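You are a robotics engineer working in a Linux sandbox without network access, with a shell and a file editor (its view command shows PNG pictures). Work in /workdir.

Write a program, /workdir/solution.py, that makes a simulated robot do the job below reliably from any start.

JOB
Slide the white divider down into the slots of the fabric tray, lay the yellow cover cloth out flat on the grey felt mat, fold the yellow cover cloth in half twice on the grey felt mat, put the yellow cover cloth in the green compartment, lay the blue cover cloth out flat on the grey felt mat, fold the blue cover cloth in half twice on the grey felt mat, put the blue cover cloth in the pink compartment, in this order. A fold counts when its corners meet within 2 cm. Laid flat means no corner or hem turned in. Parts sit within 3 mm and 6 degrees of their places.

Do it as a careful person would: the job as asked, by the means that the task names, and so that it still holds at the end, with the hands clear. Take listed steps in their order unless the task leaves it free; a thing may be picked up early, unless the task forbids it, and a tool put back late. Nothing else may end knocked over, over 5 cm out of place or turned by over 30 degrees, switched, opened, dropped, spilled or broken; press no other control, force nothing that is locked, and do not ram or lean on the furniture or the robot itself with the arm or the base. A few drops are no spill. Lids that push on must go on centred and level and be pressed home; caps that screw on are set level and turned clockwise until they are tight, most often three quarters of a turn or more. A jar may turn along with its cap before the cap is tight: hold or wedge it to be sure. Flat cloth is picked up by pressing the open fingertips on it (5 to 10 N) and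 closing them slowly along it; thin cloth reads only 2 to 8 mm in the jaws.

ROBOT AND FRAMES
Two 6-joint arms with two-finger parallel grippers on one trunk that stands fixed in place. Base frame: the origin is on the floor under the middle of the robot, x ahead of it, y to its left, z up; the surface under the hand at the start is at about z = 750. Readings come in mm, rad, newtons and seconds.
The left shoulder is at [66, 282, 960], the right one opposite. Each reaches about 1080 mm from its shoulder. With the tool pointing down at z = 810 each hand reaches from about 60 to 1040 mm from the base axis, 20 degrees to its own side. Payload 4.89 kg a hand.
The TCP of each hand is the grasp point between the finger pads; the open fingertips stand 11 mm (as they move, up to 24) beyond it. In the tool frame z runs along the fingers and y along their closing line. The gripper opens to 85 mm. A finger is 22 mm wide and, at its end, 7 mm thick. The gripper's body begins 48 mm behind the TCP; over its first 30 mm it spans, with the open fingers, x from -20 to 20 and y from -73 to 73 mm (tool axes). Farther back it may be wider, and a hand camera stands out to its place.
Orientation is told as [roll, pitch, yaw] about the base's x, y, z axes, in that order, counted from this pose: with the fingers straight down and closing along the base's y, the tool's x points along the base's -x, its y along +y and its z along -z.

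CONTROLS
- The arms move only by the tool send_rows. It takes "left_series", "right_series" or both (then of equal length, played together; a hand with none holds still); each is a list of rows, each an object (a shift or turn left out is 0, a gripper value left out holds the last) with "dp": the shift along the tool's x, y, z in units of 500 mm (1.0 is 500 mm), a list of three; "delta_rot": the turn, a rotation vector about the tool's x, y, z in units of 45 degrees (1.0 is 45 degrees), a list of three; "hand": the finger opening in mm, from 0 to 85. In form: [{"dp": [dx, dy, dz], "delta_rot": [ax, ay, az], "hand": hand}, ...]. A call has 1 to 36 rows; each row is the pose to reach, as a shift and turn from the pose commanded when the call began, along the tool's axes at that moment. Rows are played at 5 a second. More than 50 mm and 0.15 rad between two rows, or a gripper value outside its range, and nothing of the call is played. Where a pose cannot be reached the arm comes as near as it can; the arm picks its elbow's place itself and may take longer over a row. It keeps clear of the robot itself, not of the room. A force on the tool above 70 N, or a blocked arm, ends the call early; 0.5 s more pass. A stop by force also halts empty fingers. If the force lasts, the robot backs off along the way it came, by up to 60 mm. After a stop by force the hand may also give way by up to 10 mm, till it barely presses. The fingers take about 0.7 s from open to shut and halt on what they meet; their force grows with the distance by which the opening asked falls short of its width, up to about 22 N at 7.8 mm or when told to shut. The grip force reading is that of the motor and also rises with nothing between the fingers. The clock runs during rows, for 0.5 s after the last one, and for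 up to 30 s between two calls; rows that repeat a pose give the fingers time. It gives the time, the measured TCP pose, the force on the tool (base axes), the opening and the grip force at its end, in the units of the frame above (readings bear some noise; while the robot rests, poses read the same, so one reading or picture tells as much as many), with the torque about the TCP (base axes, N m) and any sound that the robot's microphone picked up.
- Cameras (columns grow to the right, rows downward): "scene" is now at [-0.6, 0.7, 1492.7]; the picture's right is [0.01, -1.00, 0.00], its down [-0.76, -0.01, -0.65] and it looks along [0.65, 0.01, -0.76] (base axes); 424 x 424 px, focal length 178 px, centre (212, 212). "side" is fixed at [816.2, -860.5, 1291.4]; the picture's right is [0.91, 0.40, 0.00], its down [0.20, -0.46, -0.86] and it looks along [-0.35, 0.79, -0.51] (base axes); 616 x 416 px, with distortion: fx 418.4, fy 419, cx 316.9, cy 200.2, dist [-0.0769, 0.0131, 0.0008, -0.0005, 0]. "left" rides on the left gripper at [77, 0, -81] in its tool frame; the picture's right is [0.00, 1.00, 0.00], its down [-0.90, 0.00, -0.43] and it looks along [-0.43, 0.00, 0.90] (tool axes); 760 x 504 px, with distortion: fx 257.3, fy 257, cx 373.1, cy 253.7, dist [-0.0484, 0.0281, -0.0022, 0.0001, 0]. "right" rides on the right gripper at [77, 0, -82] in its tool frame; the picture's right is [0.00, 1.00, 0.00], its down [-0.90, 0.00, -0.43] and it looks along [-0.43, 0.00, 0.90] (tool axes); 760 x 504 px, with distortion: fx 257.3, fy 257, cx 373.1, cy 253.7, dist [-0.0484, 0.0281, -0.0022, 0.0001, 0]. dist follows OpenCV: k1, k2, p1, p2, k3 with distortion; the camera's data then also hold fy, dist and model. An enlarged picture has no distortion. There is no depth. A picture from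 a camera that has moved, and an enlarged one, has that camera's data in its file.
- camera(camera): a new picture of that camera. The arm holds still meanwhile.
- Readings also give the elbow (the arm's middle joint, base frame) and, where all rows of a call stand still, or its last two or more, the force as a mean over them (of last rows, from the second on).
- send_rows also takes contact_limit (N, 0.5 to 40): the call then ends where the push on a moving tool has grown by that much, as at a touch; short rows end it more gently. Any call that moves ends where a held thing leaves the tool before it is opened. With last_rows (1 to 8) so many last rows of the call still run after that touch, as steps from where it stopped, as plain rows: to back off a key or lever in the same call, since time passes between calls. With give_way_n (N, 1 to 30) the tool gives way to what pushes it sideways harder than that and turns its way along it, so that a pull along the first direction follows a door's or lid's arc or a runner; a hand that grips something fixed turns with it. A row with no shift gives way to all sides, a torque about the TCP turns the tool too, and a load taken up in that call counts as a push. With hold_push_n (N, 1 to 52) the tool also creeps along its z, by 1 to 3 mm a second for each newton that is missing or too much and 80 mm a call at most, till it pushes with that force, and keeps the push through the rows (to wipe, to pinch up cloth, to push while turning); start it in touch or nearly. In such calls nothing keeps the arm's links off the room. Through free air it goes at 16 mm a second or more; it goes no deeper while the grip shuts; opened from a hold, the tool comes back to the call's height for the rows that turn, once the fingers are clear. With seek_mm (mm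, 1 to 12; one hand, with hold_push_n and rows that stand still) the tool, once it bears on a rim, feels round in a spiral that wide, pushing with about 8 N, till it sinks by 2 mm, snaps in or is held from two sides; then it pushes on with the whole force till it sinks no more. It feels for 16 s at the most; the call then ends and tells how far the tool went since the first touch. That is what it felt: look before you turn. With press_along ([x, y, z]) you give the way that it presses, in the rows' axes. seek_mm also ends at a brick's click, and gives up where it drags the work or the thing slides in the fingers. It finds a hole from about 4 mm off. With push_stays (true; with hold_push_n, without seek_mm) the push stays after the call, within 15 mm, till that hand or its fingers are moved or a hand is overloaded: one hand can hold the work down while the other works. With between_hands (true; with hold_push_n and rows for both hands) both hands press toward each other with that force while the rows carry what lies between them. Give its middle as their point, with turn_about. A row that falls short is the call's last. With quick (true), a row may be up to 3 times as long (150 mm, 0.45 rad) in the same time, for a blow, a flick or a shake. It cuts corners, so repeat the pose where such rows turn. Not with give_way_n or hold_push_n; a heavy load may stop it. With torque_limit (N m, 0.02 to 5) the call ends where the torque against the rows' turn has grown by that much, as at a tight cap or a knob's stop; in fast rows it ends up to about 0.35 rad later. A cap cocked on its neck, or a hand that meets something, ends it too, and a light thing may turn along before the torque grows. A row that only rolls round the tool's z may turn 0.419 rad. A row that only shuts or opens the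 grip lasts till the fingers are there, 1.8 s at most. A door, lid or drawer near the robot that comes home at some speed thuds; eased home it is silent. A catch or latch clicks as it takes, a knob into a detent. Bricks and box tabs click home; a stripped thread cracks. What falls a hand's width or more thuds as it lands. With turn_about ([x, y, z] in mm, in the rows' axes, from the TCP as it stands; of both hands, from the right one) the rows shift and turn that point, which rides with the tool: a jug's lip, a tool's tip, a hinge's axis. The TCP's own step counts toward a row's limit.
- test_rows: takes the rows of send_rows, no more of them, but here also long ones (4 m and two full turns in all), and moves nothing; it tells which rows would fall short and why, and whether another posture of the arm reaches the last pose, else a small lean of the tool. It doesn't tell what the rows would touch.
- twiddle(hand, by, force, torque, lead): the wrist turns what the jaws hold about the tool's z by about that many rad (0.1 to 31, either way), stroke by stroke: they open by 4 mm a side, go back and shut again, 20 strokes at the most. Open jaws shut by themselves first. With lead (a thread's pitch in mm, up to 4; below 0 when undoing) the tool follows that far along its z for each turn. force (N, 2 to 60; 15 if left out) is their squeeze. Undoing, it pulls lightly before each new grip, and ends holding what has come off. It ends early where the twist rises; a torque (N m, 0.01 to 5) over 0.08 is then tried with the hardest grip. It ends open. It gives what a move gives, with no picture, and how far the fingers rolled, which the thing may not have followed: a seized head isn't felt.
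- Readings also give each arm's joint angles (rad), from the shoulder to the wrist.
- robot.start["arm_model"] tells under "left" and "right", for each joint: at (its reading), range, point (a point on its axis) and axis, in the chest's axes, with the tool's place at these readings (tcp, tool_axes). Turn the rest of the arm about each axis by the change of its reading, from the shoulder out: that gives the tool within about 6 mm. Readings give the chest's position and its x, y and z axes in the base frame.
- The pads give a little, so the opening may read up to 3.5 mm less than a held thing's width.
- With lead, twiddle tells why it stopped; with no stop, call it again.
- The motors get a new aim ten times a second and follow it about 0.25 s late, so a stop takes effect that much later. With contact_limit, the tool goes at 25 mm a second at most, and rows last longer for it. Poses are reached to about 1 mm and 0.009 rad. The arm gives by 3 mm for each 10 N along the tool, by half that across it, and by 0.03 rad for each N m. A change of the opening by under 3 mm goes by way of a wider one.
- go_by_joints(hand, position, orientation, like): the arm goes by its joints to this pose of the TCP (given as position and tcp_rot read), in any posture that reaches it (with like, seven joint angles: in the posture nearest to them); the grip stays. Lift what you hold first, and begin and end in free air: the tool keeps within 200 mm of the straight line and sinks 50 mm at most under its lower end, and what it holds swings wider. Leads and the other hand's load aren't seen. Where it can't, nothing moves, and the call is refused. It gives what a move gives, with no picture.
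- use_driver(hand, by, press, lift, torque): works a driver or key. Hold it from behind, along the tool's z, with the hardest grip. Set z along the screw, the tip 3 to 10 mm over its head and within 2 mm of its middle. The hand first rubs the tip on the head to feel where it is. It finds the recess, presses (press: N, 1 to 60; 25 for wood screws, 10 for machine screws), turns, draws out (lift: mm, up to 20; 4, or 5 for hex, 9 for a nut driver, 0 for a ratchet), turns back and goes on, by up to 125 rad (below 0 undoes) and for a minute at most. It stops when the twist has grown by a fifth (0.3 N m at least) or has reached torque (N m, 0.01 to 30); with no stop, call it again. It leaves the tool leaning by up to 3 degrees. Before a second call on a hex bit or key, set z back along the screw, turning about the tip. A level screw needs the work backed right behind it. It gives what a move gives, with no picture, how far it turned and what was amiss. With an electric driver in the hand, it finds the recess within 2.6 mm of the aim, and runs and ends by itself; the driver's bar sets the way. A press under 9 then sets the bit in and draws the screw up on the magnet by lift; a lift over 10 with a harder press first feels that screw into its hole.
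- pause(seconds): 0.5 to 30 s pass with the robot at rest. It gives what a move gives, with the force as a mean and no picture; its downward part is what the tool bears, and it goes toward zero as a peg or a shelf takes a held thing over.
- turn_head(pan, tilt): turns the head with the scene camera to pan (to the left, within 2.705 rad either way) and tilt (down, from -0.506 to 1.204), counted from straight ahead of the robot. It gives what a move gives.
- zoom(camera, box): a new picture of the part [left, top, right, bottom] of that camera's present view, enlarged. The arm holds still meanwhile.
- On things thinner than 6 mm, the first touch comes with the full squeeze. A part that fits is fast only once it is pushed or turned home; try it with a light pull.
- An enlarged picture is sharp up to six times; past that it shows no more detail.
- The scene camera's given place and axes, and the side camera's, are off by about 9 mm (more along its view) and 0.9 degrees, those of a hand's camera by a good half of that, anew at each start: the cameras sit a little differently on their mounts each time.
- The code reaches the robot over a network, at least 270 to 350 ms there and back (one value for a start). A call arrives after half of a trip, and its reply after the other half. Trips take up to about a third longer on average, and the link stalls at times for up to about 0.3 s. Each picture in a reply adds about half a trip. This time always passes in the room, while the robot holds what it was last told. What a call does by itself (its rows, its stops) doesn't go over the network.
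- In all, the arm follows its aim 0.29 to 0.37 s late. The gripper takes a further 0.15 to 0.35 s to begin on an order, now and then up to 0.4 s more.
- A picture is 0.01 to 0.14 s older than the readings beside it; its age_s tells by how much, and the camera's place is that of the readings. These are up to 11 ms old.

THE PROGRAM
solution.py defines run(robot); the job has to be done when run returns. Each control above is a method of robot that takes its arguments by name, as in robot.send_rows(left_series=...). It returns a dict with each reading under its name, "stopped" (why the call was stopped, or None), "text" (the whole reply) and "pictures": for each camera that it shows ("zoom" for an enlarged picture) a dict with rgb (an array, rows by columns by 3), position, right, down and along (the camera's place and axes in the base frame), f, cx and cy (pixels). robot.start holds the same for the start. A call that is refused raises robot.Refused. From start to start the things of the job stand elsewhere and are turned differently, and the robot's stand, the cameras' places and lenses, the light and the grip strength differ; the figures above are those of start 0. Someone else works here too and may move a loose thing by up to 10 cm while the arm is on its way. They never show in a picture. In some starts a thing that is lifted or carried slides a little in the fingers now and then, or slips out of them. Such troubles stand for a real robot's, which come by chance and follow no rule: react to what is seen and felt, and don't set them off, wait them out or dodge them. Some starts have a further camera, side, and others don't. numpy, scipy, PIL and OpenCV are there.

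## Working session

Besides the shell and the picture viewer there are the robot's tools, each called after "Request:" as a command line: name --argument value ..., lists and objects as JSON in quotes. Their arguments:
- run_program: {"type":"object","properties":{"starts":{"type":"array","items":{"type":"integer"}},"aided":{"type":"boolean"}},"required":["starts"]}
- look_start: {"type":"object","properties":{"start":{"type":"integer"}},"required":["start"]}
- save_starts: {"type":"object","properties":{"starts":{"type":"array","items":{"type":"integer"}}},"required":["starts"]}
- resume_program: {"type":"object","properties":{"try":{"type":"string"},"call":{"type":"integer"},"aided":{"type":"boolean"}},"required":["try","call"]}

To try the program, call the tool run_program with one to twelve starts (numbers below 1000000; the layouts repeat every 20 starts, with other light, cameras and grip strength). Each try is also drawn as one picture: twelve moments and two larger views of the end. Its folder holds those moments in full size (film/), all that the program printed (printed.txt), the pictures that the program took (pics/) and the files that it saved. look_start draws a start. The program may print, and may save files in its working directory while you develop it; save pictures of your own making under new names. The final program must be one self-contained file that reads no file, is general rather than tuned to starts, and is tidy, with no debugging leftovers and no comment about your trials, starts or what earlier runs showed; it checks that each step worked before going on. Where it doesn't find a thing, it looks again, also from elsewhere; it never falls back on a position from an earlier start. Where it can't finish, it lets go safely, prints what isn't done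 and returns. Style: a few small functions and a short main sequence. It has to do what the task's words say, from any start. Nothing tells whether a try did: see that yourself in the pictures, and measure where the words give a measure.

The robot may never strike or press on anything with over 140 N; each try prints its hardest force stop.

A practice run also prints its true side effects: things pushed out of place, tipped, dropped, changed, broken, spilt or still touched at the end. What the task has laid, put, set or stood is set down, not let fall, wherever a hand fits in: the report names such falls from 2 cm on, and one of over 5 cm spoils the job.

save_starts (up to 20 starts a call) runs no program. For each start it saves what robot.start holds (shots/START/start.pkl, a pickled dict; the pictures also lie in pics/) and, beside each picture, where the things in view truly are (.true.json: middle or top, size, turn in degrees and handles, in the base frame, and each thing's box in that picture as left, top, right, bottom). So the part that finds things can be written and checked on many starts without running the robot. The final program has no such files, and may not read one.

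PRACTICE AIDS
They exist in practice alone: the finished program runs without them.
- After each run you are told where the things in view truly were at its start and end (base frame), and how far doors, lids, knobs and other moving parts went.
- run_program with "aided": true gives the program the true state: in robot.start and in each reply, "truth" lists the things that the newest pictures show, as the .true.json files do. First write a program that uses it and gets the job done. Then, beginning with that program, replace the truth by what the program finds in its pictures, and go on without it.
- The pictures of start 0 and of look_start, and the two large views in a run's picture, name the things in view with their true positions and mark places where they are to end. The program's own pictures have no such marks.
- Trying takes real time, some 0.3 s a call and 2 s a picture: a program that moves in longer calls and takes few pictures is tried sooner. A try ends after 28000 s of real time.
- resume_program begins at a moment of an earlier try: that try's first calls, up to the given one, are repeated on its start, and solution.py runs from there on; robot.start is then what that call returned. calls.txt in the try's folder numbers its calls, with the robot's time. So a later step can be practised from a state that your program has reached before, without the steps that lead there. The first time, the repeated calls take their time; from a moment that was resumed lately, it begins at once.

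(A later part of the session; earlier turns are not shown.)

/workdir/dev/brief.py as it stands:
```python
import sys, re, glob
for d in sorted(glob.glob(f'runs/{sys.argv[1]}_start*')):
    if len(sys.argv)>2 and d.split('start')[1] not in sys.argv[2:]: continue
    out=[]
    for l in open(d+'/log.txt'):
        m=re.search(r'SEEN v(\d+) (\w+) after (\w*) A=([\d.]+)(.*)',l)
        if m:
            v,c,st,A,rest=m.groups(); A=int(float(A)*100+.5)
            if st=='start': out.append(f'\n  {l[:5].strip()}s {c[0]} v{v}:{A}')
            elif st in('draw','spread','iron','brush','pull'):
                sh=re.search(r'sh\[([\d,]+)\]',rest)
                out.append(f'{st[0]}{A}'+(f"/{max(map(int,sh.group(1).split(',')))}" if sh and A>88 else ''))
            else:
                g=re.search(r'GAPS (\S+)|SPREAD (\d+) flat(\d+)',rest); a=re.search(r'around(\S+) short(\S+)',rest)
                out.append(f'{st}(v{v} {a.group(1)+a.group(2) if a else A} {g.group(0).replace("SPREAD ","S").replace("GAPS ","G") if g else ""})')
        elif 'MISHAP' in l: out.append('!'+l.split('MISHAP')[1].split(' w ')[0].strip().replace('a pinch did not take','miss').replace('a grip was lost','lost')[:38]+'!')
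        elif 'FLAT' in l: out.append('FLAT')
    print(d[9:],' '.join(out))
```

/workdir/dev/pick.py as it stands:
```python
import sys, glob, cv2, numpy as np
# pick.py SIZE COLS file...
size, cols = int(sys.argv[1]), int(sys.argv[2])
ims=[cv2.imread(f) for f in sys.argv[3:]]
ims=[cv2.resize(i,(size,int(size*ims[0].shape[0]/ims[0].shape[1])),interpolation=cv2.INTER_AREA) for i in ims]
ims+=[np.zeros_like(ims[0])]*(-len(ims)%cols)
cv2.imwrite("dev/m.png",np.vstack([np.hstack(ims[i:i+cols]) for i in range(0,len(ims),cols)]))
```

Request:
run_program --starts '[53,54,55,56,57,58,59,60,61,62,63,47]' --aided true

```text
start 53: the program ran to its end; ended at 403 s after 148 calls; force stops 0; side effects: none; picture: runs/128_start53/film.png
truly, at the start (base frame, mm): white divider middle [580.0, -469.0, 779.0], turned 2.0 degrees; yellow cover cloth middle [556.0, 307.0, 767.0], its own corners [[517.0, 301.0, 752.0], [540.0, 397.0, 751.0], [505.0, 247.0, 774.0], [600.0, 181.0, 751.0]], 27% lying open; grey felt mat top [625.0, -15.0, 754.0], turned -90.0 degrees; green compartment top [723.0, -315.0, 757.0], turned -90.0 degrees; blue cover cloth middle [750.0, 308.0, 766.0], its own corners [[645.0, 335.0, 751.0], [712.0, 268.0, 751.0], [785.0, 182.0, 751.0], [804.0, 389.0, 751.0]], 35% lying open; pink compartment top [544.0, -315.0, 757.0], turned -90.0 degrees; fabric tray middle [633.0, -315.0, 770.0], turned -90.0 degrees; slotted stand middle [580.0, -469.0, 760.0], turned -88.0 degrees; light switch rocker middle [1036.0, 200.0, 1143.0], turned to 7.0 degrees (shut -7.0, open 7.0)
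truly, at the end (base frame, mm): white divider middle [580.0, -469.0, 779.0], turned 2.0 degrees; yellow cover cloth middle [556.0, 307.0, 767.0], its own corners [[517.0, 301.0, 752.0], [540.0, 397.0, 751.0], [505.0, 246.0, 773.0], [600.0, 181.0, 751.0]], 27% lying open; grey felt mat top [625.0, -15.0, 754.0], turned -90.0 degrees; green compartment top [723.0, -315.0, 757.0], turned -90.0 degrees; blue cover cloth middle [529.0, -303.0, 762.0], its own corners [[600.0, -253.0, 767.0], [599.0, -251.0, 767.0], [585.0, -238.0, 758.0], [579.0, -251.0, 758.0]], 26% lying open; pink compartment top [544.0, -315.0, 757.0], turned -90.0 degrees; fabric tray middle [633.0, -315.0, 770.0], turned -90.0 degrees; slotted stand middle [580.0, -469.0, 760.0], turned -88.0 degrees
truly, parts that move: light switch rocker turns from -7 (shut) to 7 (open) degrees: 7 at the start, 7 to 7 on the way, 7 at the end
Stopped: dev: one cloth is enough. Not done: blue cloth in the pink compartment; yellow cloth in the green compartment.

start 54: the program ran to its end; ended at 653 s after 234 calls; force stops 0; side effects: none; picture: runs/128_start54/film.png
truly, at the start (base frame, mm): white divider middle [642.0, -452.0, 779.0], turned 6.0 degrees; yellow cover cloth middle [556.0, 307.0, 767.0], its own corners [[517.0, 301.0, 752.0], [540.0, 397.0, 751.0], [505.0, 247.0, 774.0], [600.0, 181.0, 751.0]], 27% lying open; grey felt mat top [625.0, -15.0, 754.0], turned -90.0 degrees; green compartment top [723.0, -315.0, 757.0], turned -90.0 degrees; blue cover cloth middle [750.0, 308.0, 766.0], its own corners [[645.0, 335.0, 751.0], [712.0, 268.0, 751.0], [785.0, 182.0, 751.0], [804.0, 389.0, 751.0]], 35% lying open; pink compartment top [544.0, -315.0, 757.0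], turned -90.0 degrees; fabric tray middle [633.0, -315.0, 770.0], turned -90.0 degrees; slotted stand middle [642.0, -452.0, 760.0], turned -84.0 degrees; light switch rocker middle [1036.0, 200.0, 1143.0], turned to 7.0 degrees (shut -7.0, open 7.0)
truly, at the end (base frame, mm): white divider middle [642.0, -452.0, 779.0], turned 6.0 degrees; yellow cover cloth middle [719.0, -305.0, 763.0], its own corners [[792.0, -247.0, 769.0], [794.0, -249.0, 758.0], [768.0, -236.0, 769.0], [778.0, -241.0, 760.0]], 26% lying open; grey felt mat top [625.0, -15.0, 754.0], turned -90.0 degrees; green compartment top [723.0, -315.0, 757.0], turned -90.0 degrees; blue cover cloth middle [750.0, 308.0, 766.0], its own corners [[645.0, 335.0, 751.0], [712.0, 268.0, 751.0], [785.0, 182.0, 751.0], [804.0, 389.0, 751.0]], 35% lying open; pink compartment top [544.0, -315.0, 757.0], turned -90.0 degrees; fabric tray middle [633.0, -315.0, 770.0], turned -90.0 degrees; slotted stand middle [642.0, -452.0, 760.0], turned -84.0 degrees
truly, parts that move: light switch rocker turns from -7 (shut) to 7 (open) degrees: 7 at the start, 7 to 7 on the way, 7 at the end
Stopped: dev: one cloth is enough. Not done: yellow cloth in the green compartment; blue cloth in the pink compartment.

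start 55: the program ran to its end; ended at 570 s after 201 calls; force stops 0; side effects: none; picture: runs/128_start55/film.png
truly, at the start (base frame, mm): white divider middle [591.0, -502.0, 779.0], turned -22.0 degrees; yellow cover cloth middle [556.0, 307.0, 767.0], its own corners [[517.0, 301.0, 752.0], [540.0, 397.0, 751.0], [505.0, 247.0, 774.0], [600.0, 181.0, 751.0]], 27% lying open; grey felt mat top [625.0, -15.0, 754.0], turned -90.0 degrees; green compartment top [723.0, -315.0, 757.0], turned -90.0 degrees; blue cover cloth middle [750.0, 308.0, 766.0], its own corners [[645.0, 335.0, 751.0], [712.0, 268.0, 751.0], [785.0, 182.0, 751.0], [804.0, 389.0, 751.0]], 35% lying open; pink compartment top [544.0, -315.0, 757.0], turned -90.0 degrees; fabric tray middle [633.0, -315.0, 770.0], turned -90.0 degrees; slotted stand middle [591.0, -502.0, 760.0], turned -112.0 degrees; light switch rocker middle [1036.0, 200.0, 1143.0], turned to 7.0 degrees (shut -7.0, open 7.0)
truly, at the end (base frame, mm): white divider middle [591.0, -502.0, 779.0], turned -22.0 degrees; yellow cover cloth middle [556.0, 306.0, 767.0], its own corners [[517.0, 301.0, 752.0], [540.0, 397.0, 751.0], [505.0, 246.0, 771.0], [608.0, 183.0, 751.0]], 28% lying open; grey felt mat top [625.0, -15.0, 754.0], turned -90.0 degrees; green compartment top [723.0, -315.0, 757.0], turned -90.0 degrees; blue cover cloth middle [528.0, -24.0, 756.0], its own corners [[390.0, 45.0, 756.0], [661.0, 41.0, 772.0], [669.0, 38.0, 756.0], [391.0, 37.0, 746.0]], 51% lying open; pink compartment top [544.0, -315.0, 757.0], turned -90.0 degrees; fabric tray middle [633.0, -315.0, 770.0], turned -90.0 degrees; slotted stand middle [591.0, -502.0, 760.0], turned -112.0 degrees
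truly, parts that move: light switch rocker turns from -7 (shut) to 7 (open) degrees: 7 at the start, 7 to 7 on the way, 7 at the end; door lever turns from 0 (shut) to 40 (open) degrees: -0 at the start, -0 to -0 on the way, -0 at the end
Stopped: dev time limit. Not done: blue cloth in the pink compartment; yellow cloth in the green compartment.

start 56: the program ran to its end; ended at 613 s after 203 calls; force stops 0; side effects: none; picture: runs/128_start56/film.png
truly, at the start (base frame, mm): white divider middle [559.0, -482.0, 779.0], turned 4.0 degrees; yellow cover cloth middle [556.0, 307.0, 767.0], its own corners [[517.0, 301.0, 752.0], [540.0, 397.0, 751.0], [505.0, 247.0, 774.0], [600.0, 181.0, 751.0]], 27% lying open; grey felt mat top [625.0, -15.0, 754.0], turned -90.0 degrees; green compartment top [723.0, -315.0, 757.0], turned -90.0 degrees; blue cover cloth middle [750.0, 308.0, 766.0], its own corners [[645.0, 335.0, 751.0], [712.0, 268.0, 751.0], [785.0, 182.0, 751.0], [804.0, 389.0, 751.0]], 35% lying open; pink compartment top [544.0, -315.0, 757.0], turned -90.0 degrees; fabric tray middle [633.0, -315.0, 770.0], turned -90.0 degrees
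truly, at the end (base frame, mm): white divider middle [559.0, -482.0, 779.0], turned 4.0 degrees; yellow cover cloth middle [636.0, -12.0, 757.0], its own corners [[502.0, -148.0, 755.0], [514.0, 118.0, 767.0], [777.0, 114.0, 759.0], [758.0, -136.0, 770.0]], 89% lying open; grey felt mat top [625.0, -15.0, 754.0], turned -90.0 degrees; green compartment top [723.0, -315.0, 757.0], turned -90.0 degrees; blue cover cloth middle [750.0, 308.0, 766.0], its own corners [[645.0, 335.0, 751.0], [712.0, 268.0, 751.0], [785.0, 182.0, 751.0], [804.0, 389.0, 751.0]], 35% lying open; pink compartment top [544.0, -315.0, 757.0], turned -90.0 degrees; fabric tray middle [633.0, -315.0, 770.0], turned -90.0 degrees; slotted stand middle [559.0, -482.0, 760.0], turned -86.0 degrees
truly, parts that move: light switch rocker turns from -7 (shut) to 7 (open) degrees: 7 at the start, 7 to 7 on the way, 7 at the end
Stopped: dev time limit. Not done: yellow cloth in the green compartment; blue cloth in the pink compartment.

start 57: the program ran to its end; ended at 445 s after 161 calls; force stops 0; side effects: none; picture: runs/128_start57/film.png
truly, at the start (base frame, mm): white divider middle [700.0, -464.0, 779.0], turned -22.0 degrees; yellow cover cloth middle [556.0, 307.0, 767.0], its own corners [[517.0, 301.0, 752.0], [540.0, 397.0, 751.0], [505.0, 247.0, 774.0], [600.0, 181.0, 751.0]], 27% lying open; grey felt mat top [625.0, -15.0, 754.0], turned -90.0 degrees; green compartment top [723.0, -315.0, 757.0], turned -90.0 degrees; blue cover cloth middle [750.0, 308.0, 766.0], its own corners [[645.0, 335.0, 751.0], [712.0, 268.0, 751.0], [785.0, 182.0, 751.0], [804.0, 389.0, 751.0]], 35% lying open; pink compartment top [544.0, -315.0, 757.0], turned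 -90.0 degrees; fabric tray middle [633.0, -315.0, 770.0], turned -90.0 degrees; slotted stand middle [700.0, -464.0, 760.0], turned -112.0 degrees; light switch rocker middle [1036.0, 200.0, 1143.0], turned to 7.0 degrees (shut -7.0, open 7.0)
truly, at the end (base frame, mm): white divider middle [700.0, -464.0, 779.0], turned -22.0 degrees; yellow cover cloth middle [556.0, 307.0, 767.0], its own corners [[517.0, 301.0, 752.0], [540.0, 397.0, 751.0], [505.0, 246.0, 773.0], [600.0, 181.0, 751.0]], 27% lying open; grey felt mat top [625.0, -15.0, 754.0], turned -90.0 degrees; green compartment top [723.0, -315.0, 757.0], turned -90.0 degrees; blue cover cloth middle [534.0, -311.0, 761.0], its own corners [[604.0, -250.0, 764.0], [592.0, -247.0, 770.0], [599.0, -247.0, 759.0], [602.0, -246.0, 761.0]], 26% lying open; pink compartment top [544.0, -315.0, 757.0], turned -90.0 degrees; fabric tray middle [633.0, -315.0, 770.0], turned -90.0 degrees; slotted stand middle [700.0, -464.0, 760.0], turned -112.0 degrees
truly, parts that move: light switch rocker turns from -7 (shut) to 7 (open) degrees: 7 at the start, 7 to 7 on the way, 7 at the end; door lever turns from 0 (shut) to 40 (open) degrees: -0 at the start, -0 to -0 on the way, -0 at the end
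Stopped: dev: one cloth is enough. Not done: blue cloth in the pink compartment; yellow cloth in the green compartment.

start 58: the program ran to its end; ended at 419 s after 154 calls; force stops 0; side effects: none; picture: runs/128_start58/film.png
truly, at the start (base frame, mm): white divider middle [578.0, -483.0, 779.0], turned -9.0 degrees; yellow cover cloth middle [556.0, 307.0, 767.0], its own corners [[517.0, 301.0, 752.0], [540.0, 397.0, 751.0], [505.0, 247.0, 774.0], [600.0, 181.0, 751.0]], 27% lying open; grey felt mat top [625.0, -15.0, 754.0], turned -90.0 degrees; green compartment top [723.0, -315.0, 757.0], turned -90.0 degrees; blue cover cloth middle [750.0, 308.0, 766.0], its own corners [[645.0, 335.0, 751.0], [712.0, 268.0, 751.0], [785.0, 182.0, 751.0], [804.0, 389.0, 751.0]], 35% lying open; pink compartment top [544.0, -315.0, 757.0], turned -90.0 degrees; fabric tray middle [633.0, -315.0, 770.0], turned -90.0 degrees; slotted stand middle [578.0, -483.0, 760.0], turned -99.0 degrees
truly, at the end (base frame, mm): white divider middle [578.0, -483.0, 779.0], turned -9.0 degrees; yellow cover cloth middle [718.0, -312.0, 766.0], its own corners [[781.0, -254.0, 758.0], [782.0, -253.0, 761.0], [782.0, -250.0, 762.0], [776.0, -246.0, 764.0]], 23% lying open; grey felt mat top [625.0, -15.0, 754.0], turned -90.0 degrees; green compartment top [723.0, -315.0, 757.0], turned -90.0 degrees; blue cover cloth middle [750.0, 308.0, 766.0], its own corners [[645.0, 335.0, 751.0], [712.0, 268.0, 751.0], [785.0, 182.0, 751.0], [804.0, 389.0, 751.0]], 35% lying open; pink compartment top [544.0, -315.0, 757.0], turned -90.0 degrees; fabric tray middle [633.0, -315.0, 770.0], turned -90.0 degrees; slotted stand middle [578.0, -483.0, 760.0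], turned -99.0 degrees
truly, parts that move: light switch rocker turns from -7 (shut) to 7 (open) degrees: 7 at the start, 7 to 7 on the way, 7 at the end
Stopped: dev: one cloth is enough. Not done: yellow cloth in the green compartment; blue cloth in the pink compartment.

start 59: the program ran to its end; ended at 579 s after 201 calls; force stops 0; side effects: none; picture: runs/128_start59/film.png
truly, at the start (base frame, mm): white divider middle [626.0, -496.0, 779.0], turned -15.0 degrees; yellow cover cloth middle [556.0, 307.0, 767.0], its own corners [[517.0, 301.0, 752.0], [540.0, 397.0, 751.0], [505.0, 247.0, 774.0], [600.0, 181.0, 751.0]], 27% lying open; grey felt mat top [625.0, -15.0, 754.0], turned -90.0 degrees; green compartment top [723.0, -315.0, 757.0], turned -90.0 degrees; blue cover cloth middle [750.0, 308.0, 766.0], its own corners [[645.0, 335.0, 751.0], [712.0, 268.0, 751.0], [785.0, 182.0, 751.0], [804.0, 389.0, 751.0]], 35% lying open; pink compartment top [544.0, -315.0, 757.0], turned -90.0 degrees; fabric tray middle [633.0, -315.0, 770.0], turned -90.0 degrees; slotted stand middle [626.0, -496.0, 760.0], turned -105.0 degrees; light switch rocker middle [1036.0, 200.0, 1143.0], turned to 7.0 degrees (shut -7.0, open 7.0)
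truly, at the end (base frame, mm): white divider middle [626.0, -496.0, 779.0], turned -15.0 degrees; yellow cover cloth middle [556.0, 307.0, 767.0], its own corners [[517.0, 301.0, 752.0], [540.0, 397.0, 751.0], [505.0, 246.0, 773.0], [600.0, 181.0, 751.0]], 27% lying open; grey felt mat top [625.0, -15.0, 754.0], turned -90.0 degrees; green compartment top [723.0, -315.0, 757.0], turned -90.0 degrees; blue cover cloth middle [639.0, -29.0, 757.0], its own corners [[743.0, 113.0, 764.0], [782.0, -140.0, 755.0], [511.0, -170.0, 758.0], [505.0, 101.0, 757.0]], 92% lying open; pink compartment top [544.0, -315.0, 757.0], turned -90.0 degrees; fabric tray middle [633.0, -315.0, 770.0], turned -90.0 degrees; slotted stand middle [626.0, -496.0, 760.0], turned -105.0 degrees
truly, parts that move: light switch rocker turns from -7 (shut) to 7 (open) degrees: 7 at the start, 7 to 7 on the way, 7 at the end
Stopped: dev time limit. Not done: blue cloth in the pink compartment; yellow cloth in the green compartment.

start 60: the program ran to its end; ended at 457 s after 164 calls; force stops 0; side effects: none; picture: runs/128_start60/film.png
truly, at the start (base frame, mm): white divider middle [593.0, -469.0, 779.0], turned 9.0 degrees; yellow cover cloth middle [556.0, 307.0, 767.0], its own corners [[517.0, 301.0, 752.0], [540.0, 397.0, 751.0], [505.0, 247.0, 774.0], [600.0, 181.0, 751.0]], 27% lying open; grey felt mat top [625.0, -15.0, 754.0], turned -90.0 degrees; green compartment top [723.0, -315.0, 757.0], turned -90.0 degrees; blue cover cloth middle [750.0, 308.0, 766.0], its own corners [[645.0, 335.0, 751.0], [712.0, 268.0, 751.0], [785.0, 182.0, 751.0], [804.0, 389.0, 751.0]], 35% lying open; pink compartment top [544.0, -315.0, 757.0], turned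 -90.0 degrees; fabric tray middle [633.0, -315.0, 770.0], turned -90.0 degrees; light switch rocker middle [1036.0, 200.0, 1143.0], turned to 7.0 degrees (shut -7.0, open 7.0); slotted stand middle [593.0, -469.0, 760.0], turned -81.0 degrees
truly, at the end (base frame, mm): white divider middle [593.0, -469.0, 779.0], turned 9.0 degrees; yellow cover cloth middle [725.0, -316.0, 765.0], its own corners [[790.0, -265.0, 758.0], [789.0, -259.0, 759.0], [790.0, -259.0, 761.0], [781.0, -253.0, 771.0]], 24% lying open; grey felt mat top [625.0, -15.0, 754.0], turned -90.0 degrees; green compartment top [723.0, -315.0, 757.0], turned -90.0 degrees; blue cover cloth middle [750.0, 308.0, 766.0], its own corners [[645.0, 335.0, 751.0], [712.0, 268.0, 751.0], [785.0, 182.0, 751.0], [804.0, 389.0, 751.0]], 35% lying open; pink compartment top [544.0, -315.0, 757.0], turned -90.0 degrees; fabric tray middle [633.0, -315.0, 770.0], turned -90.0 degrees; slotted stand middle [593.0, -469.0, 760.0], turned -81.0 degrees
truly, parts that move: light switch rocker turns from -7 (shut) to 7 (open) degrees: 7 at the start, 7 to 7 on the way, 7 at the end
Stopped: dev: one cloth is enough. Not done: yellow cloth in the green compartment; blue cloth in the pink compartment.

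start 61: the program ran to its end; ended at 467 s after 166 calls; force stops 0; side effects: none; picture: runs/128_start61/film.png
truly, at the start (base frame, mm): white divider middle [688.0, -492.0, 779.0], turned -10.0 degrees; yellow cover cloth middle [556.0, 307.0, 767.0], its own corners [[517.0, 301.0, 752.0], [540.0, 397.0, 751.0], [505.0, 247.0, 774.0], [600.0, 181.0, 751.0]], 27% lying open; grey felt mat top [625.0, -15.0, 754.0], turned -90.0 degrees; green compartment top [723.0, -315.0, 757.0], turned -90.0 degrees; blue cover cloth middle [750.0, 308.0, 766.0], its own corners [[645.0, 335.0, 751.0], [712.0, 268.0, 751.0], [785.0, 182.0, 751.0], [804.0, 389.0, 751.0]], 35% lying open; pink compartment top [544.0, -315.0, 757.0], turned -90.0 degrees; fabric tray middle [633.0, -315.0, 770.0], turned -90.0 degrees; slotted stand middle [688.0, -492.0, 760.0], turned -100.0 degrees
truly, at the end (base frame, mm): white divider middle [688.0, -492.0, 779.0], turned -10.0 degrees; yellow cover cloth middle [556.0, 307.0, 767.0], its own corners [[517.0, 301.0, 752.0], [540.0, 397.0, 751.0], [505.0, 246.0, 773.0], [600.0, 181.0, 751.0]], 27% lying open; grey felt mat top [625.0, -15.0, 754.0], turned -90.0 degrees; green compartment top [723.0, -315.0, 757.0], turned -90.0 degrees; blue cover cloth middle [541.0, -313.0, 763.0], its own corners [[602.0, -245.0, 766.0], [607.0, -248.0, 760.0], [601.0, -253.0, 767.0], [601.0, -251.0, 766.0]], 26% lying open; pink compartment top [544.0, -315.0, 757.0], turned -90.0 degrees; fabric tray middle [633.0, -315.0, 770.0], turned -90.0 degrees; slotted stand middle [688.0, -492.0, 760.0], turned -100.0 degrees
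truly, parts that move: light switch rocker turns from -7 (shut) to 7 (open) degrees: 7 at the start, 7 to 7 on the way, 7 at the end; door lever turns from 0 (shut) to 40 (open) degrees: -0 at the start, -0 to -0 on the way, -0 at the end
Stopped: dev: one cloth is enough. Not done: blue cloth in the pink compartment; yellow cloth in the green compartment.

start 62: the program ran to its end; ended at 449 s after 161 calls; force stops 0; side effects: none; picture: runs/128_start62/film.png
truly, at the start (base frame, mm): white divider middle [615.0, -475.0, 779.0], turned -13.0 degrees; yellow cover cloth middle [556.0, 307.0, 767.0], its own corners [[517.0, 301.0, 752.0], [540.0, 397.0, 751.0], [505.0, 247.0, 774.0], [600.0, 181.0, 751.0]], 27% lying open; grey felt mat top [625.0, -15.0, 754.0], turned -90.0 degrees; green compartment top [723.0, -315.0, 757.0], turned -90.0 degrees; blue cover cloth middle [750.0, 308.0, 766.0], its own corners [[645.0, 335.0, 751.0], [712.0, 268.0, 751.0], [785.0, 182.0, 751.0], [804.0, 389.0, 751.0]], 35% lying open; pink compartment top [544.0, -315.0, 757.0], turned -90.0 degrees; fabric tray middle [633.0, -315.0, 770.0], turned -90.0 degrees; slotted stand middle [615.0, -475.0, 760.0], turned -103.0 degrees
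truly, at the end (base frame, mm): white divider middle [615.0, -475.0, 779.0], turned -13.0 degrees; yellow cover cloth middle [725.0, -314.0, 764.0], its own corners [[792.0, -259.0, 758.0], [794.0, -256.0, 759.0], [794.0, -256.0, 765.0], [785.0, -251.0, 762.0]], 24% lying open; grey felt mat top [625.0, -15.0, 754.0], turned -90.0 degrees; green compartment top [723.0, -315.0, 757.0], turned -90.0 degrees; blue cover cloth middle [750.0, 308.0, 766.0], its own corners [[645.0, 335.0, 751.0], [712.0, 268.0, 751.0], [785.0, 182.0, 751.0], [804.0, 389.0, 751.0]], 35% lying open; pink compartment top [544.0, -315.0, 757.0], turned -90.0 degrees; fabric tray middle [633.0, -315.0, 770.0], turned -90.0 degrees; slotted stand middle [615.0, -475.0, 760.0], turned -103.0 degrees
truly, parts that move: light switch rocker turns from -7 (shut) to 7 (open) degrees: 7 at the start, 7 to 7 on the way, 7 at the end
Stopped: dev: one cloth is enough. Not done: yellow cloth in the green compartment; blue cloth in the pink compartment.

start 63: the program ran to its end; ended at 576 s after 200 calls; force stops 0; side effects: none; picture: runs/128_start63/film.png
truly, at the start (base frame, mm): white divider middle [711.0, -483.0, 779.0], turned 28.0 degrees; yellow cover cloth middle [556.0, 307.0, 767.0], its own corners [[517.0, 301.0, 752.0], [540.0, 397.0, 751.0], [505.0, 247.0, 774.0], [600.0, 181.0, 751.0]], 27% lying open; grey felt mat top [625.0, -15.0, 754.0], turned -90.0 degrees; green compartment top [723.0, -315.0, 757.0], turned -90.0 degrees; blue cover cloth middle [750.0, 308.0, 766.0], its own corners [[645.0, 335.0, 751.0], [712.0, 268.0, 751.0], [785.0, 182.0, 751.0], [804.0, 389.0, 751.0]], 35% lying open; pink compartment top [544.0, -315.0,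 757.0], turned -90.0 degrees; fabric tray middle [633.0, -315.0, 770.0], turned -90.0 degrees; slotted stand middle [711.0, -483.0, 760.0], turned -62.0 degrees
truly, at the end (base frame, mm): white divider middle [711.0, -483.0, 779.0], turned 28.0 degrees; yellow cover cloth middle [556.0, 307.0, 767.0], its own corners [[517.0, 301.0, 752.0], [540.0, 397.0, 751.0], [505.0, 246.0, 774.0], [603.0, 182.0, 751.0]], 27% lying open; grey felt mat top [625.0, -15.0, 754.0], turned -90.0 degrees; green compartment top [723.0, -315.0, 757.0], turned -90.0 degrees; blue cover cloth middle [662.0, -7.0, 756.0], its own corners [[798.0, -138.0, 770.0], [788.0, 122.0, 766.0], [520.0, 128.0, 755.0], [530.0, -150.0, 758.0]], 98% lying open; pink compartment top [544.0, -315.0, 757.0], turned -90.0 degrees; fabric tray middle [633.0, -315.0, 770.0], turned -90.0 degrees; slotted stand middle [711.0, -483.0, 760.0], turned -62.0 degrees
truly, parts that move: light switch rocker turns from -7 (shut) to 7 (open) degrees: 7 at the start, 7 to 7 on the way, 7 at the end; door lever turns from 0 (shut) to 40 (open) degrees: -0 at the start, -0 to -0 on the way, -0 at the end
Stopped: dev time limit. Not done: blue cloth in the pink compartment; yellow cloth in the green compartment.

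start 47: the program ran to its end; ended at 559 s after 197 calls; force stops 0; side effects: none; picture: runs/128_start47/film.png
truly, at the start (base frame, mm): white divider middle [620.0, -488.0, 779.0], turned 6.0 degrees; yellow cover cloth middle [556.0, 307.0, 767.0], its own corners [[517.0, 301.0, 752.0], [540.0, 397.0, 751.0], [505.0, 247.0, 774.0], [600.0, 181.0, 751.0]], 27% lying open; grey felt mat top [625.0, -15.0, 754.0], turned -90.0 degrees; green compartment top [723.0, -315.0, 757.0], turned -90.0 degrees; blue cover cloth middle [750.0, 308.0, 766.0], its own corners [[645.0, 335.0, 751.0], [712.0, 268.0, 751.0], [785.0, 182.0, 751.0], [804.0, 389.0, 751.0]], 35% lying open; pink compartment top [544.0, -315.0, 757.0], turned -90.0 degrees; fabric tray middle [633.0, -315.0, 770.0], turned -90.0 degrees; slotted stand middle [620.0, -488.0, 760.0], turned -84.0 degrees; light switch rocker middle [1036.0, 200.0, 1143.0], turned to 7.0 degrees (shut -7.0, open 7.0)
truly, at the end (base frame, mm): white divider middle [620.0, -488.0, 779.0], turned 6.0 degrees; yellow cover cloth middle [556.0, 306.0, 767.0], its own corners [[517.0, 301.0, 752.0], [540.0, 397.0, 751.0], [505.0, 246.0, 773.0], [601.0, 181.0, 751.0]], 27% lying open; grey felt mat top [625.0, -15.0, 754.0], turned -90.0 degrees; green compartment top [723.0, -315.0, 757.0], turned -90.0 degrees; blue cover cloth middle [531.0, -313.0, 762.0], its own corners [[596.0, -251.0, 758.0], [599.0, -251.0, 761.0], [599.0, -249.0, 764.0], [590.0, -252.0, 772.0]], 26% lying open; pink compartment top [544.0, -315.0, 757.0], turned -90.0 degrees; fabric tray middle [633.0, -315.0, 770.0], turned -90.0 degrees; slotted stand middle [620.0, -488.0, 760.0], turned -84.0 degrees
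truly, parts that move: light switch rocker turns from -7 (shut) to 7 (open) degrees: 7 at the start, 7 to 7 on the way, 7 at the end; door lever turns from 0 (shut) to 40 (open) degrees: -0 at the start, -0 to -0 on the way, -0 at the end
Stopped: dev: one cloth is enough. Not done: blue cloth in the pink compartment; yellow cloth in the green compartment.
```

```bash
cd /workdir; python3 dev/brief.py 128 | cut -c1-900; for d in runs/128_start*; do echo $d; grep -h "PROBE\|MISHAP\|STOWED\|OVERHANG\|BELOW" $d/log.txt | cut -c1-170; done
```

```text
start47 
  55s b v1:33 d36 !spread lost! s26 d46 s58 s87 b87 i97/9 i100/4 FLAT fold1(v10 [282,142][5,3,1,1] G[16,21]) fold2(v11 [146,144][3,1,4,5] S18 flat13) stow(v12 [138,132][2,1,2,1] S24 flat11)
start53 
  55s b v1:33 d34 s72 s97/6 i100/2 FLAT fold1(v6 [283,141][2,5,1,5] G[7,24]) fold2(v7 [150,140][6,3,0,3] S18 flat17) stow(v8 [142,133][2,2,1,4] S24 flat17)
start54 
  52s y v1:26 d43 s60 s72 s82 s92/9 b93/5 i99/10 i99/11 b99/11 s90/13 b90/6 i99/3 FLAT fold1(v14 [283,140][2,5,2,1] G[8,24]) fold2(v15 [144,143][2,4,2,3] S21 flat14) stow(v16 [144,134][1,5,3,6] S30 flat25)
start55 
  54s b v1:33 d47 d56 s71 !spread miss! s71 !spread lost! s46 s62 s91/7 b96/9 s92/10 b99/3 p101/6 i101/3 FLAT fold1(v14 [282,142][3,1,3,1] G[13,18])
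start56 
  55s y v1:26 d43 s62 s74 s69 s70 !spread miss! s67 s72 s78 d45 s57 s89/9
start57 
  53s b v1:33 d44 s74 s82 b98/9 p100/8 i100/5 FLAT fold1(v8 [282,142][2,2,0,2] G[6,16]) fold2(v9 [145,144][2,2,3,3] S26 flat21) stow(v10 [139,135][1,7,3,0] S18 flat16)
start58 
  54s y v1:26 d43 s58 s81 b97/4 i100/3 FLAT fold1(v7 [282,142][1,2,2,0] G[6,8]) fold2(v8 [143,141][1,3,4,3] S5 flat4) stow(v9 [149,129][5,0,16,11] S18 flat9)
start59 
  53s b v1:33 d35 d36 d33 s48 !spread lost! s37 d47 s46 s62 s61 s75 s92/11
start60 
  56s y v1:26 d40 s58 s91/7 i99/4 p100/4 i101/3 FLAT fold1(v8 [281,143][2,4,2,0] G[7,7]) fold2(v9 [144,141][2,2,3,3] S10 flat6) stow(v10 [146,134][3,0,10,8] S30 flat19)
start61 
  56s b v1:33 d34 !spread lost! s31 s53 s86 b96/6 i100/2 FLAT fold1(v8 [281,142][1,3,1,1] G[8,9]) fold2(v9 [149,141][4,1,4,4] S13 flat13) stow(v10 [141,136][0,3,4,3] S12 flat9)
start62 
  55s y v1:26 d48 s59 s72 s92/6 i99/3 FLAT fold1(v7 [281,142][3,4,2,0] G[3,7]) fold2(v8 [144,142][2,3,3,4] S10 flat4) stow(v9 [145,125][0,2,5,3] S11 flat9)
start63 
  55s b v1:33 d41 s80 s71 s95/9 b99/9 s97/12 b98/8 s85 b96/10 i101/9 i101/10 b101/10 p98/10 s89/2 b99/5
runs/128_start47
  132 #52 MISHAP spread a grip was lost w 0.2 3.6
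  425 #149 OVERHANG 15
  440 #154 PROBE clamp [403,28,5] [[259,11,0],[-9,7,7],[249,19,10],[-15,11,14]] w 3.2 2.4 S274 flat274
  446 #156 BELOW [-5,-4]
  449 #158 PROBE landed [644,29,14] [[18,10,-9],[15,18,-7],[10,8,9],[14,12,12]] w 2.2 2.4 S21 flat11
  502 #179 PROBE corners [652,35,8] [[4,6,0],[4,5,6],[5,9,24],[-4,4,33]] w 3.3 3.4 S34 flat10
  530 #187 STOWED out -7 centre [-18,0]
  549 #194 PROBE patted [576,-253,89] [[20,2,-81],[23,2,-78],[23,4,-75],[14,1,-67]] w 0.2 85.6 S15 flat9
runs/128_start53
  266 #97 OVERHANG 14
  281 #102 PROBE clamp [399,31,3] [[251,-13,2],[-9,5,9],[-8,11,9],[262,-3,14]] w 2.4 2.6 S271 flat271
  287 #104 BELOW [-9,-19]
  290 #106 PROBE landed [647,9,16] [[3,9,-11],[16,19,-8],[8,10,6],[11,4,9]] w 2.4 2.3 S23 flat16
  346 #130 PROBE corners [651,16,10] [[7,7,1],[-6,-5,3],[4,4,19],[3,5,20]] w 4.7 1.3 S22 flat18
  373 #138 STOWED out 0 centre [-23,7]
  392 #145 PROBE patted [571,-254,90] [[8,3,-82],[14,16,-82],[28,3,-73],[29,1,-73]] w 0.1 85.1 S23 flat21
runs/128_start54
  518 #184 OVERHANG 16
  532 #189 PROBE clamp [400,28,7] [[257,14,-2],[253,23,1],[-14,5,13],[-15,9,15]] w 2.7 3.1 S273 flat272
  538 #191 BELOW [-14,4]
  541 #193 PROBE landed [628,38,15] [[29,4,-10],[27,12,-9],[15,9,12],[15,5,13]] w 2.7 2.6 S27 flat15
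  598 #216 PROBE corners [645,38,8] [[3,4,-1],[6,10,16],[0,5,21],[-1,5,24]] w 3.7 2.7 S25 flat9
  625 #224 STOWED out -4 centre [-8,10]
  643 #231 PROBE patted [767,-253,92] [[27,4,-84],[11,12,-82],[25,6,-73],[1,17,-73]] w 0.0 84.4 S31 flat29
runs/128_start55
  215 #81 MISHAP spread a pinch did not take w 0.0 2.5
  264 #97 MISHAP spread a grip was lost w 0.3 2.4
  560 #198 OVERHANG 17
runs/128_start56
  332 #115 MISHAP spread a pinch did not take w 0.0 2.8
runs/128_start57
  304 #111 OVERHANG 16
  319 #116 PROBE clamp [402,27,6] [[252,24,3],[257,17,3],[-11,4,9],[-19,6,18]] w 2.2 2.3 S277 flat276
  325 #118 BELOW [-16,1]
  327 #120 PROBE landed [627,38,15] [[32,6,-7],[29,12,-6],[12,4,11],[19,7,16]] w 2.2 2.3 S27 flat20
  389 #143 PROBE corners [647,39,7] [[0,2,15],[0,7,21],[-5,2,26],[2,7,26]] w 4.7 2.5 S12 flat9
  416 #151 STOWED out -8 centre [-18,3]
  435 #158 PROBE patted [588,-257,90] [[11,10,-81],[14,11,-79],[16,7,-76],[4,10,-70]] w 0.0 85.1 S14 flat12
runs/128_start58
  281 #104 OVERHANG 15
  296 #109 PROBE clamp [402,28,5] [[255,12,1],[252,18,7],[-16,7,14],[-17,10,16]] w 2.4 2.5 S272 flat272
  302 #111 BELOW [-11,-4]
  305 #113 PROBE landed [638,32,16] [[19,8,-9],[19,12,-8],[15,10,13],[16,6,14]] w 2.4 2.5 S23 flat7
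  362 #136 PROBE corners [645,33,7] [[2,3,-1],[6,8,4],[6,7,10],[4,7,20]] w 4.4 2.2 S21 flat6
  390 #144 STOWED out -6 centre [-9,1]
  408 #151 PROBE patted [753,-249,89] [[28,-5,-81],[29,-4,-78],[29,-1,-77],[23,3,-75]] w 0.0 85.1 S11 flat9
runs/128_start59
  258 #94 MISHAP spread a grip was lost w 0.0 1.9
runs/128_start60
  320 #114 OVERHANG 16
  335 #119 PROBE clamp [402,27,5] [[255,13,2],[253,17,8],[-15,5,13],[-15,10,14]] w 2.3 2.6 S270 flat270
  341 #121 BELOW [-9,-5]
  344 #123 PROBE landed [635,30,15] [[22,10,-9],[22,13,-7],[14,11,11],[15,6,13]] w 2.3 2.6 S23 flat10
  400 #146 PROBE corners [644,32,6] [[8,6,1],[8,8,9],[5,7,12],[1,5,18]] w 3.6 2.0 S18 flat8
  428 #154 STOWED out -9 centre [-3,-3]
  446 #161 PROBE patted [758,-259,92] [[32,-6,-84],[31,0,-83],[32,0,-81],[23,6,-71]] w 0.0 85.2 S20 flat15
runs/128_start61
  123 #49 MISHAP spread a grip was lost w 3.7 0.0
  324 #117 OVERHANG 13
  339 #122 PROBE clamp [401,28,4] [[259,11,8],[-12,7,11],[255,18,12],[-12,12,13]] w 3.1 3.0 S271 flat271
  345 #124 BELOW [-13,-12]
  348 #126 PROBE landed [638,24,15] [[22,16,-7],[21,21,-5],[12,11,10],[13,7,12]] w 2.6 2.2 S23 flat16
  410 #148 PROBE corners [648,33,7] [[4,6,7],[1,4,15],[1,3,16],[0,5,21]] w 3.0 3.4 S15 flat4
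  438 #156 STOWED out -12 centre [-14,0]
  456 #163 PROBE patted [583,-255,92] [[24,7,-82],[19,10,-76],[18,4,-76],[18,2,-75]] w 0.2 85.2 S10 flat8
runs/128_start62
  308 #113 OVERHANG 10
  324 #118 PROBE clamp [400,27,6] [[255,12,-1],[249,17,2],[-16,3,14],[-18,6,17]] w 2.5 2.6 S274 flat273
  329 #120 BELOW [-12,0]
  332 #122 PROBE landed [630,33,16] [[25,6,-11],[24,8,-10],[18,7,14],[17,3,15]] w 2.5 2.6 S27 flat9
  393 #143 PROBE corners [646,29,8] [[4,6,5],[7,6,9],[4,9,19],[8,11,21]] w 5.4 3.4 S17 flat6
  420 #151 STOWED out -12 centre [-6,-4]
  439 #158 PROBE patted [770,-265,89] [[22,6,-81],[24,9,-80],[15,14,-77],[24,9,-74]] w 0.0 85.3 S11 flat11
runs/128_start63
```

```bash
cd /workdir && for d in runs/128_start{47,53,54,55,57,58,60,61,62} runs/126_start{38,42,45,48,52}; do echo $d; grep -h "SEEN.*after \(fold\|stow\)" $d/log.txt | sed 's/.*after //; s/A=.*| open//' | cut -c1-170; done; for d in runs/128_start*; do echo $d $(grep -h "PAIR\|TWISTS\|STRETCH\|SEEN.*after spread\|MISHAP" $d/log.txt | sed -E 's/.*PAIR.*turn (-?[0-9]+) (\w+)/| \2/; s/.*TWISTS.*//; s/.*STRETCH ([0-9]+).*/g\1/; s/.*A=([0-9.]+)( sh\S+ \S+)?.*/\1\2/; s/.*MISHAP.*/MISHAP/'); done
```

```text
runs/128_start47
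fold1  0.51 top 769 GAPS [16,21] [[-136,67,9],[-133,60,-11],[131,64,12],[140,57,1]]
fold2  0.27 top 771 SPREAD 18 flat13 [[0,-1,5],[2,6,9],[4,0,9],[-6,-5,21]]
stow  0.25 top 781 SPREAD 24 flat11 [[-1,0,8],[3,0,16],[3,3,21],[-6,-3,31]]
runs/128_start53
fold1  0.5 top 772 GAPS [7,24] [[-140,62,-3],[-137,67,-5],[123,52,1],[138,64,15]]
fold2  0.26 top 778 SPREAD 18 flat17 [[5,-5,14],[1,-1,14],[4,8,9],[-10,-2,5]]
stow  0.24 top 787 SPREAD 24 flat17 [[7,-1,27],[7,-1,24],[-4,8,8],[-9,-6,10]]
runs/128_start54
fold1  0.5 top 773 GAPS [8,24] [[-137,60,8],[-133,60,-16],[137,59,1],[137,66,4]]
fold2  0.26 top 771 SPREAD 21 flat14 [[4,5,5],[6,-4,5],[-8,-1,21],[-2,-1,8]]
stow  0.25 top 785 SPREAD 30 flat25 [[8,0,20],[8,-4,8],[-15,6,24],[-2,-2,20]]
runs/128_start55
fold1  0.51 top 772 GAPS [13,18] [[-138,72,2],[-137,64,-8],[133,67,18],[141,63,2]]
runs/128_start57
fold1  0.51 top 768 GAPS [6,16] [[-139,68,-1],[-132,59,-12],[138,67,6],[141,62,5]]
fold2  0.26 top 774 SPREAD 26 flat21 [[0,2,16],[-13,-4,23],[8,-2,8],[6,4,9]]
stow  0.25 top 783 SPREAD 18 flat16 [[6,-2,29],[-9,2,33],[-1,-2,18],[4,2,24]]
runs/128_start58
fold1  0.51 top 768 GAPS [6,8] [[-139,62,3],[-139,67,6],[138,67,8],[139,62,2]]
fold2  0.26 top 772 SPREAD 5 flat4 [[0,-2,5],[0,2,7],[1,2,8],[-1,-1,10]]
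stow  0.23 top 791 SPREAD 18 flat9 [[1,-3,8],[2,-2,12],[0,2,16],[-4,4,24]]
runs/128_start60
fold1  0.51 top 768 GAPS [7,7] [[-138,68,-7],[-137,62,-10],[137,69,8],[139,64,3]]
fold2  0.26 top 768 SPREAD 10 flat6 [[1,-1,5],[1,2,7],[0,1,10],[-3,-2,14]]
stow  0.23 top 789 SPREAD 30 flat19 [[6,-7,8],[3,0,14],[-1,1,16],[-8,6,31]]
runs/128_start61
fold1  0.52 top 767 GAPS [8,9] [[-140,61,-9],[-139,68,-3],[135,63,7],[135,68,13]]
fold2  0.27 top 772 SPREAD 13 flat13 [[0,6,11],[2,2,9],[-1,-6,13],[-1,-2,12]]
stow  0.25 top 782 SPREAD 12 flat9 [[-2,4,22],[6,2,13],[-1,-4,21],[-2,-1,20]]
runs/128_start62
fold1  0.51 top 768 GAPS [3,7] [[-136,65,-14],[-136,68,-13],[133,70,3],[137,65,1]]
fold2  0.26 top 777 SPREAD 10 flat4 [[1,-1,5],[1,0,6],[1,2,13],[-3,0,14]]
stow  0.23 top 785 SPREAD 11 flat9 [[2,-3,10],[1,0,10],[3,2,18],[-6,2,15]]
runs/126_start38
fold1  0.51 top 768 GAPS [9,12] [[-141,61,-11],[-139,69,-8],[134,69,12],[135,64,1]]
fold2  0.27 top 772 SPREAD 25 flat25 [[8,-8,14],[-9,4,5],[-10,8,10],[12,-4,13]]
stow  0.23 top 789 SPREAD 109 flat109 [[16,36,10],[-48,-50,8],[12,-22,8],[20,36,8]]
runs/126_start42
fold1  0.5 top 766 GAPS [5,6] [[-138,64,-5],[-138,69,-4],[139,63,1],[140,68,5]]
fold2  0.26 top 773 SPREAD 15 flat8 [[3,2,16],[-1,1,6],[-4,-2,5],[1,-2,19]]
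runs/126_start45
fold1  0.51 top 768 GAPS [4,5] [[-138,67,-4],[-137,63,-5],[140,62,4],[140,67,6]]
fold2  0.27 top 771 SPREAD 12 flat9 [[-1,1,6],[-2,4,7],[2,-1,14],[2,-4,15]]
stow  0.26 top 775 SPREAD 19 flat19 [[4,-4,8],[6,-1,10],[3,0,11],[-12,6,10]]
runs/126_start48
fold1  0.5 top 769 GAPS [7,19] [[-142,66,-3],[-138,60,-5],[131,68,15],[140,60,1]]
fold2  0.27 top 774 SPREAD 13 flat13 [[-4,2,5],[1,-6,10],[7,-2,8],[-4,5,9]]
stow  0.24 top 781 SPREAD 14 flat13 [[1,-6,8],[-3,6,14],[3,1,9],[0,0,8]]
runs/126_start52
fold1  0.5 top 772 GAPS [11,13] [[-136,67,-2],[-135,61,-14],[138,67,10],[140,61,1]]
fold2  0.27 top 771 SPREAD 14 flat9 [[-3,4,11],[-3,0,5],[2,-4,18],[3,1,12]]
stow  0.26 top 779 SPREAD 17 flat11 [[-6,-1,16],[4,-1,8],[-2,3,23],[4,0,19]]
runs/128_start47 | keep MISHAP 0.26 | over g266 0.58 | over g249 0.87 sh[3,7,9,2] [220,248,279,278]
runs/128_start53 | keep g257 0.72 | over g266 0.97 sh[1,6,4,4] [269,267,276,274]
runs/128_start54 | over g269 0.60 | over g241 0.72 | keep g219 0.82 sh[4,5,2,4] [229,274,234,272] | keep g242 0.92 sh[1,1,9,2] [263,251,268,279] | over g253 0.90 sh[13,2,2,1] [239,279,278,251]
runs/128_start55 | keep g278 0.71 | over MISHAP 0.71 | over MISHAP 0.46 | over g203 0.62 | keep g245 0.91 sh[2,7,3,0] [251,278,278,242] | over g254 0.92 sh[10,3,4,1] [244,283,279,250]
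runs/128_start56 | keep g248 0.62 | over g247 0.74 | keep g229 0.69 | keep g247 0.70 | over MISHAP 0.67 | over g228 0.72 | over g254 0.78 | over g273 0.57 | over g248 0.89 sh[4,3,8,9] [246,242,277,276]
runs/128_start57 | over g254 0.74 | over g240 0.82 sh[1,2,1,12] [212,250,254,282]
runs/128_start58 | over g288 0.58 | over g247 0.81 sh[7,5,2,2] [231,282,254,234]
runs/128_start59 | over g262 0.48 | over MISHAP 0.37 | over g238 0.46 | keep g284 0.62 | over g233 0.61 | keep g250 0.75 | over g256 0.92 sh[6,9,2,11] [245,253,279,282]
runs/128_start60 | over g276 0.58 | over g255 0.91 sh[2,1,7,2] [277,276,275,238]
runs/128_start61 | keep MISHAP 0.31 | keep g264 0.53 | over g269 0.86 sh[5,4,2,1] [238,264,243,276]
runs/128_start62 | over g256 0.59 | over g222 0.72 | keep g242 0.92 sh[4,6,1,2] [250,279,277,254]
runs/128_start63 | over g233 0.80 sh[8,12,1,3] [193,278,251,275] | keep g245 0.71 | keep g246 0.95 sh[2,9,4,3] [257,268,277,270] | over g260 0.97 sh[2,12,1,6] [268,271,277,278] | over g251 0.85 sh[2,5,11,2] [230,265,251,279] | over g254 0.89 sh[0,2,2,2] [248,271,251,278]
```

```bash
cd /workdir && python3 dev/pick.py 300 6 runs/128_start53/v0{5,6,7,8}.jpg runs/128_start54/v1{5,6}.jpg runs/128_start57/v{07,08,09,10}.jpg runs/128_start47/v1{0,1}.jpg runs/128_start63/v{05,06,09,10,12,13}.jpg runs/128_start54/v{06,07,08,09,10,11}.jpg; ls runs/128_start63/v*.jpg | wc -l
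```

```text
16
```

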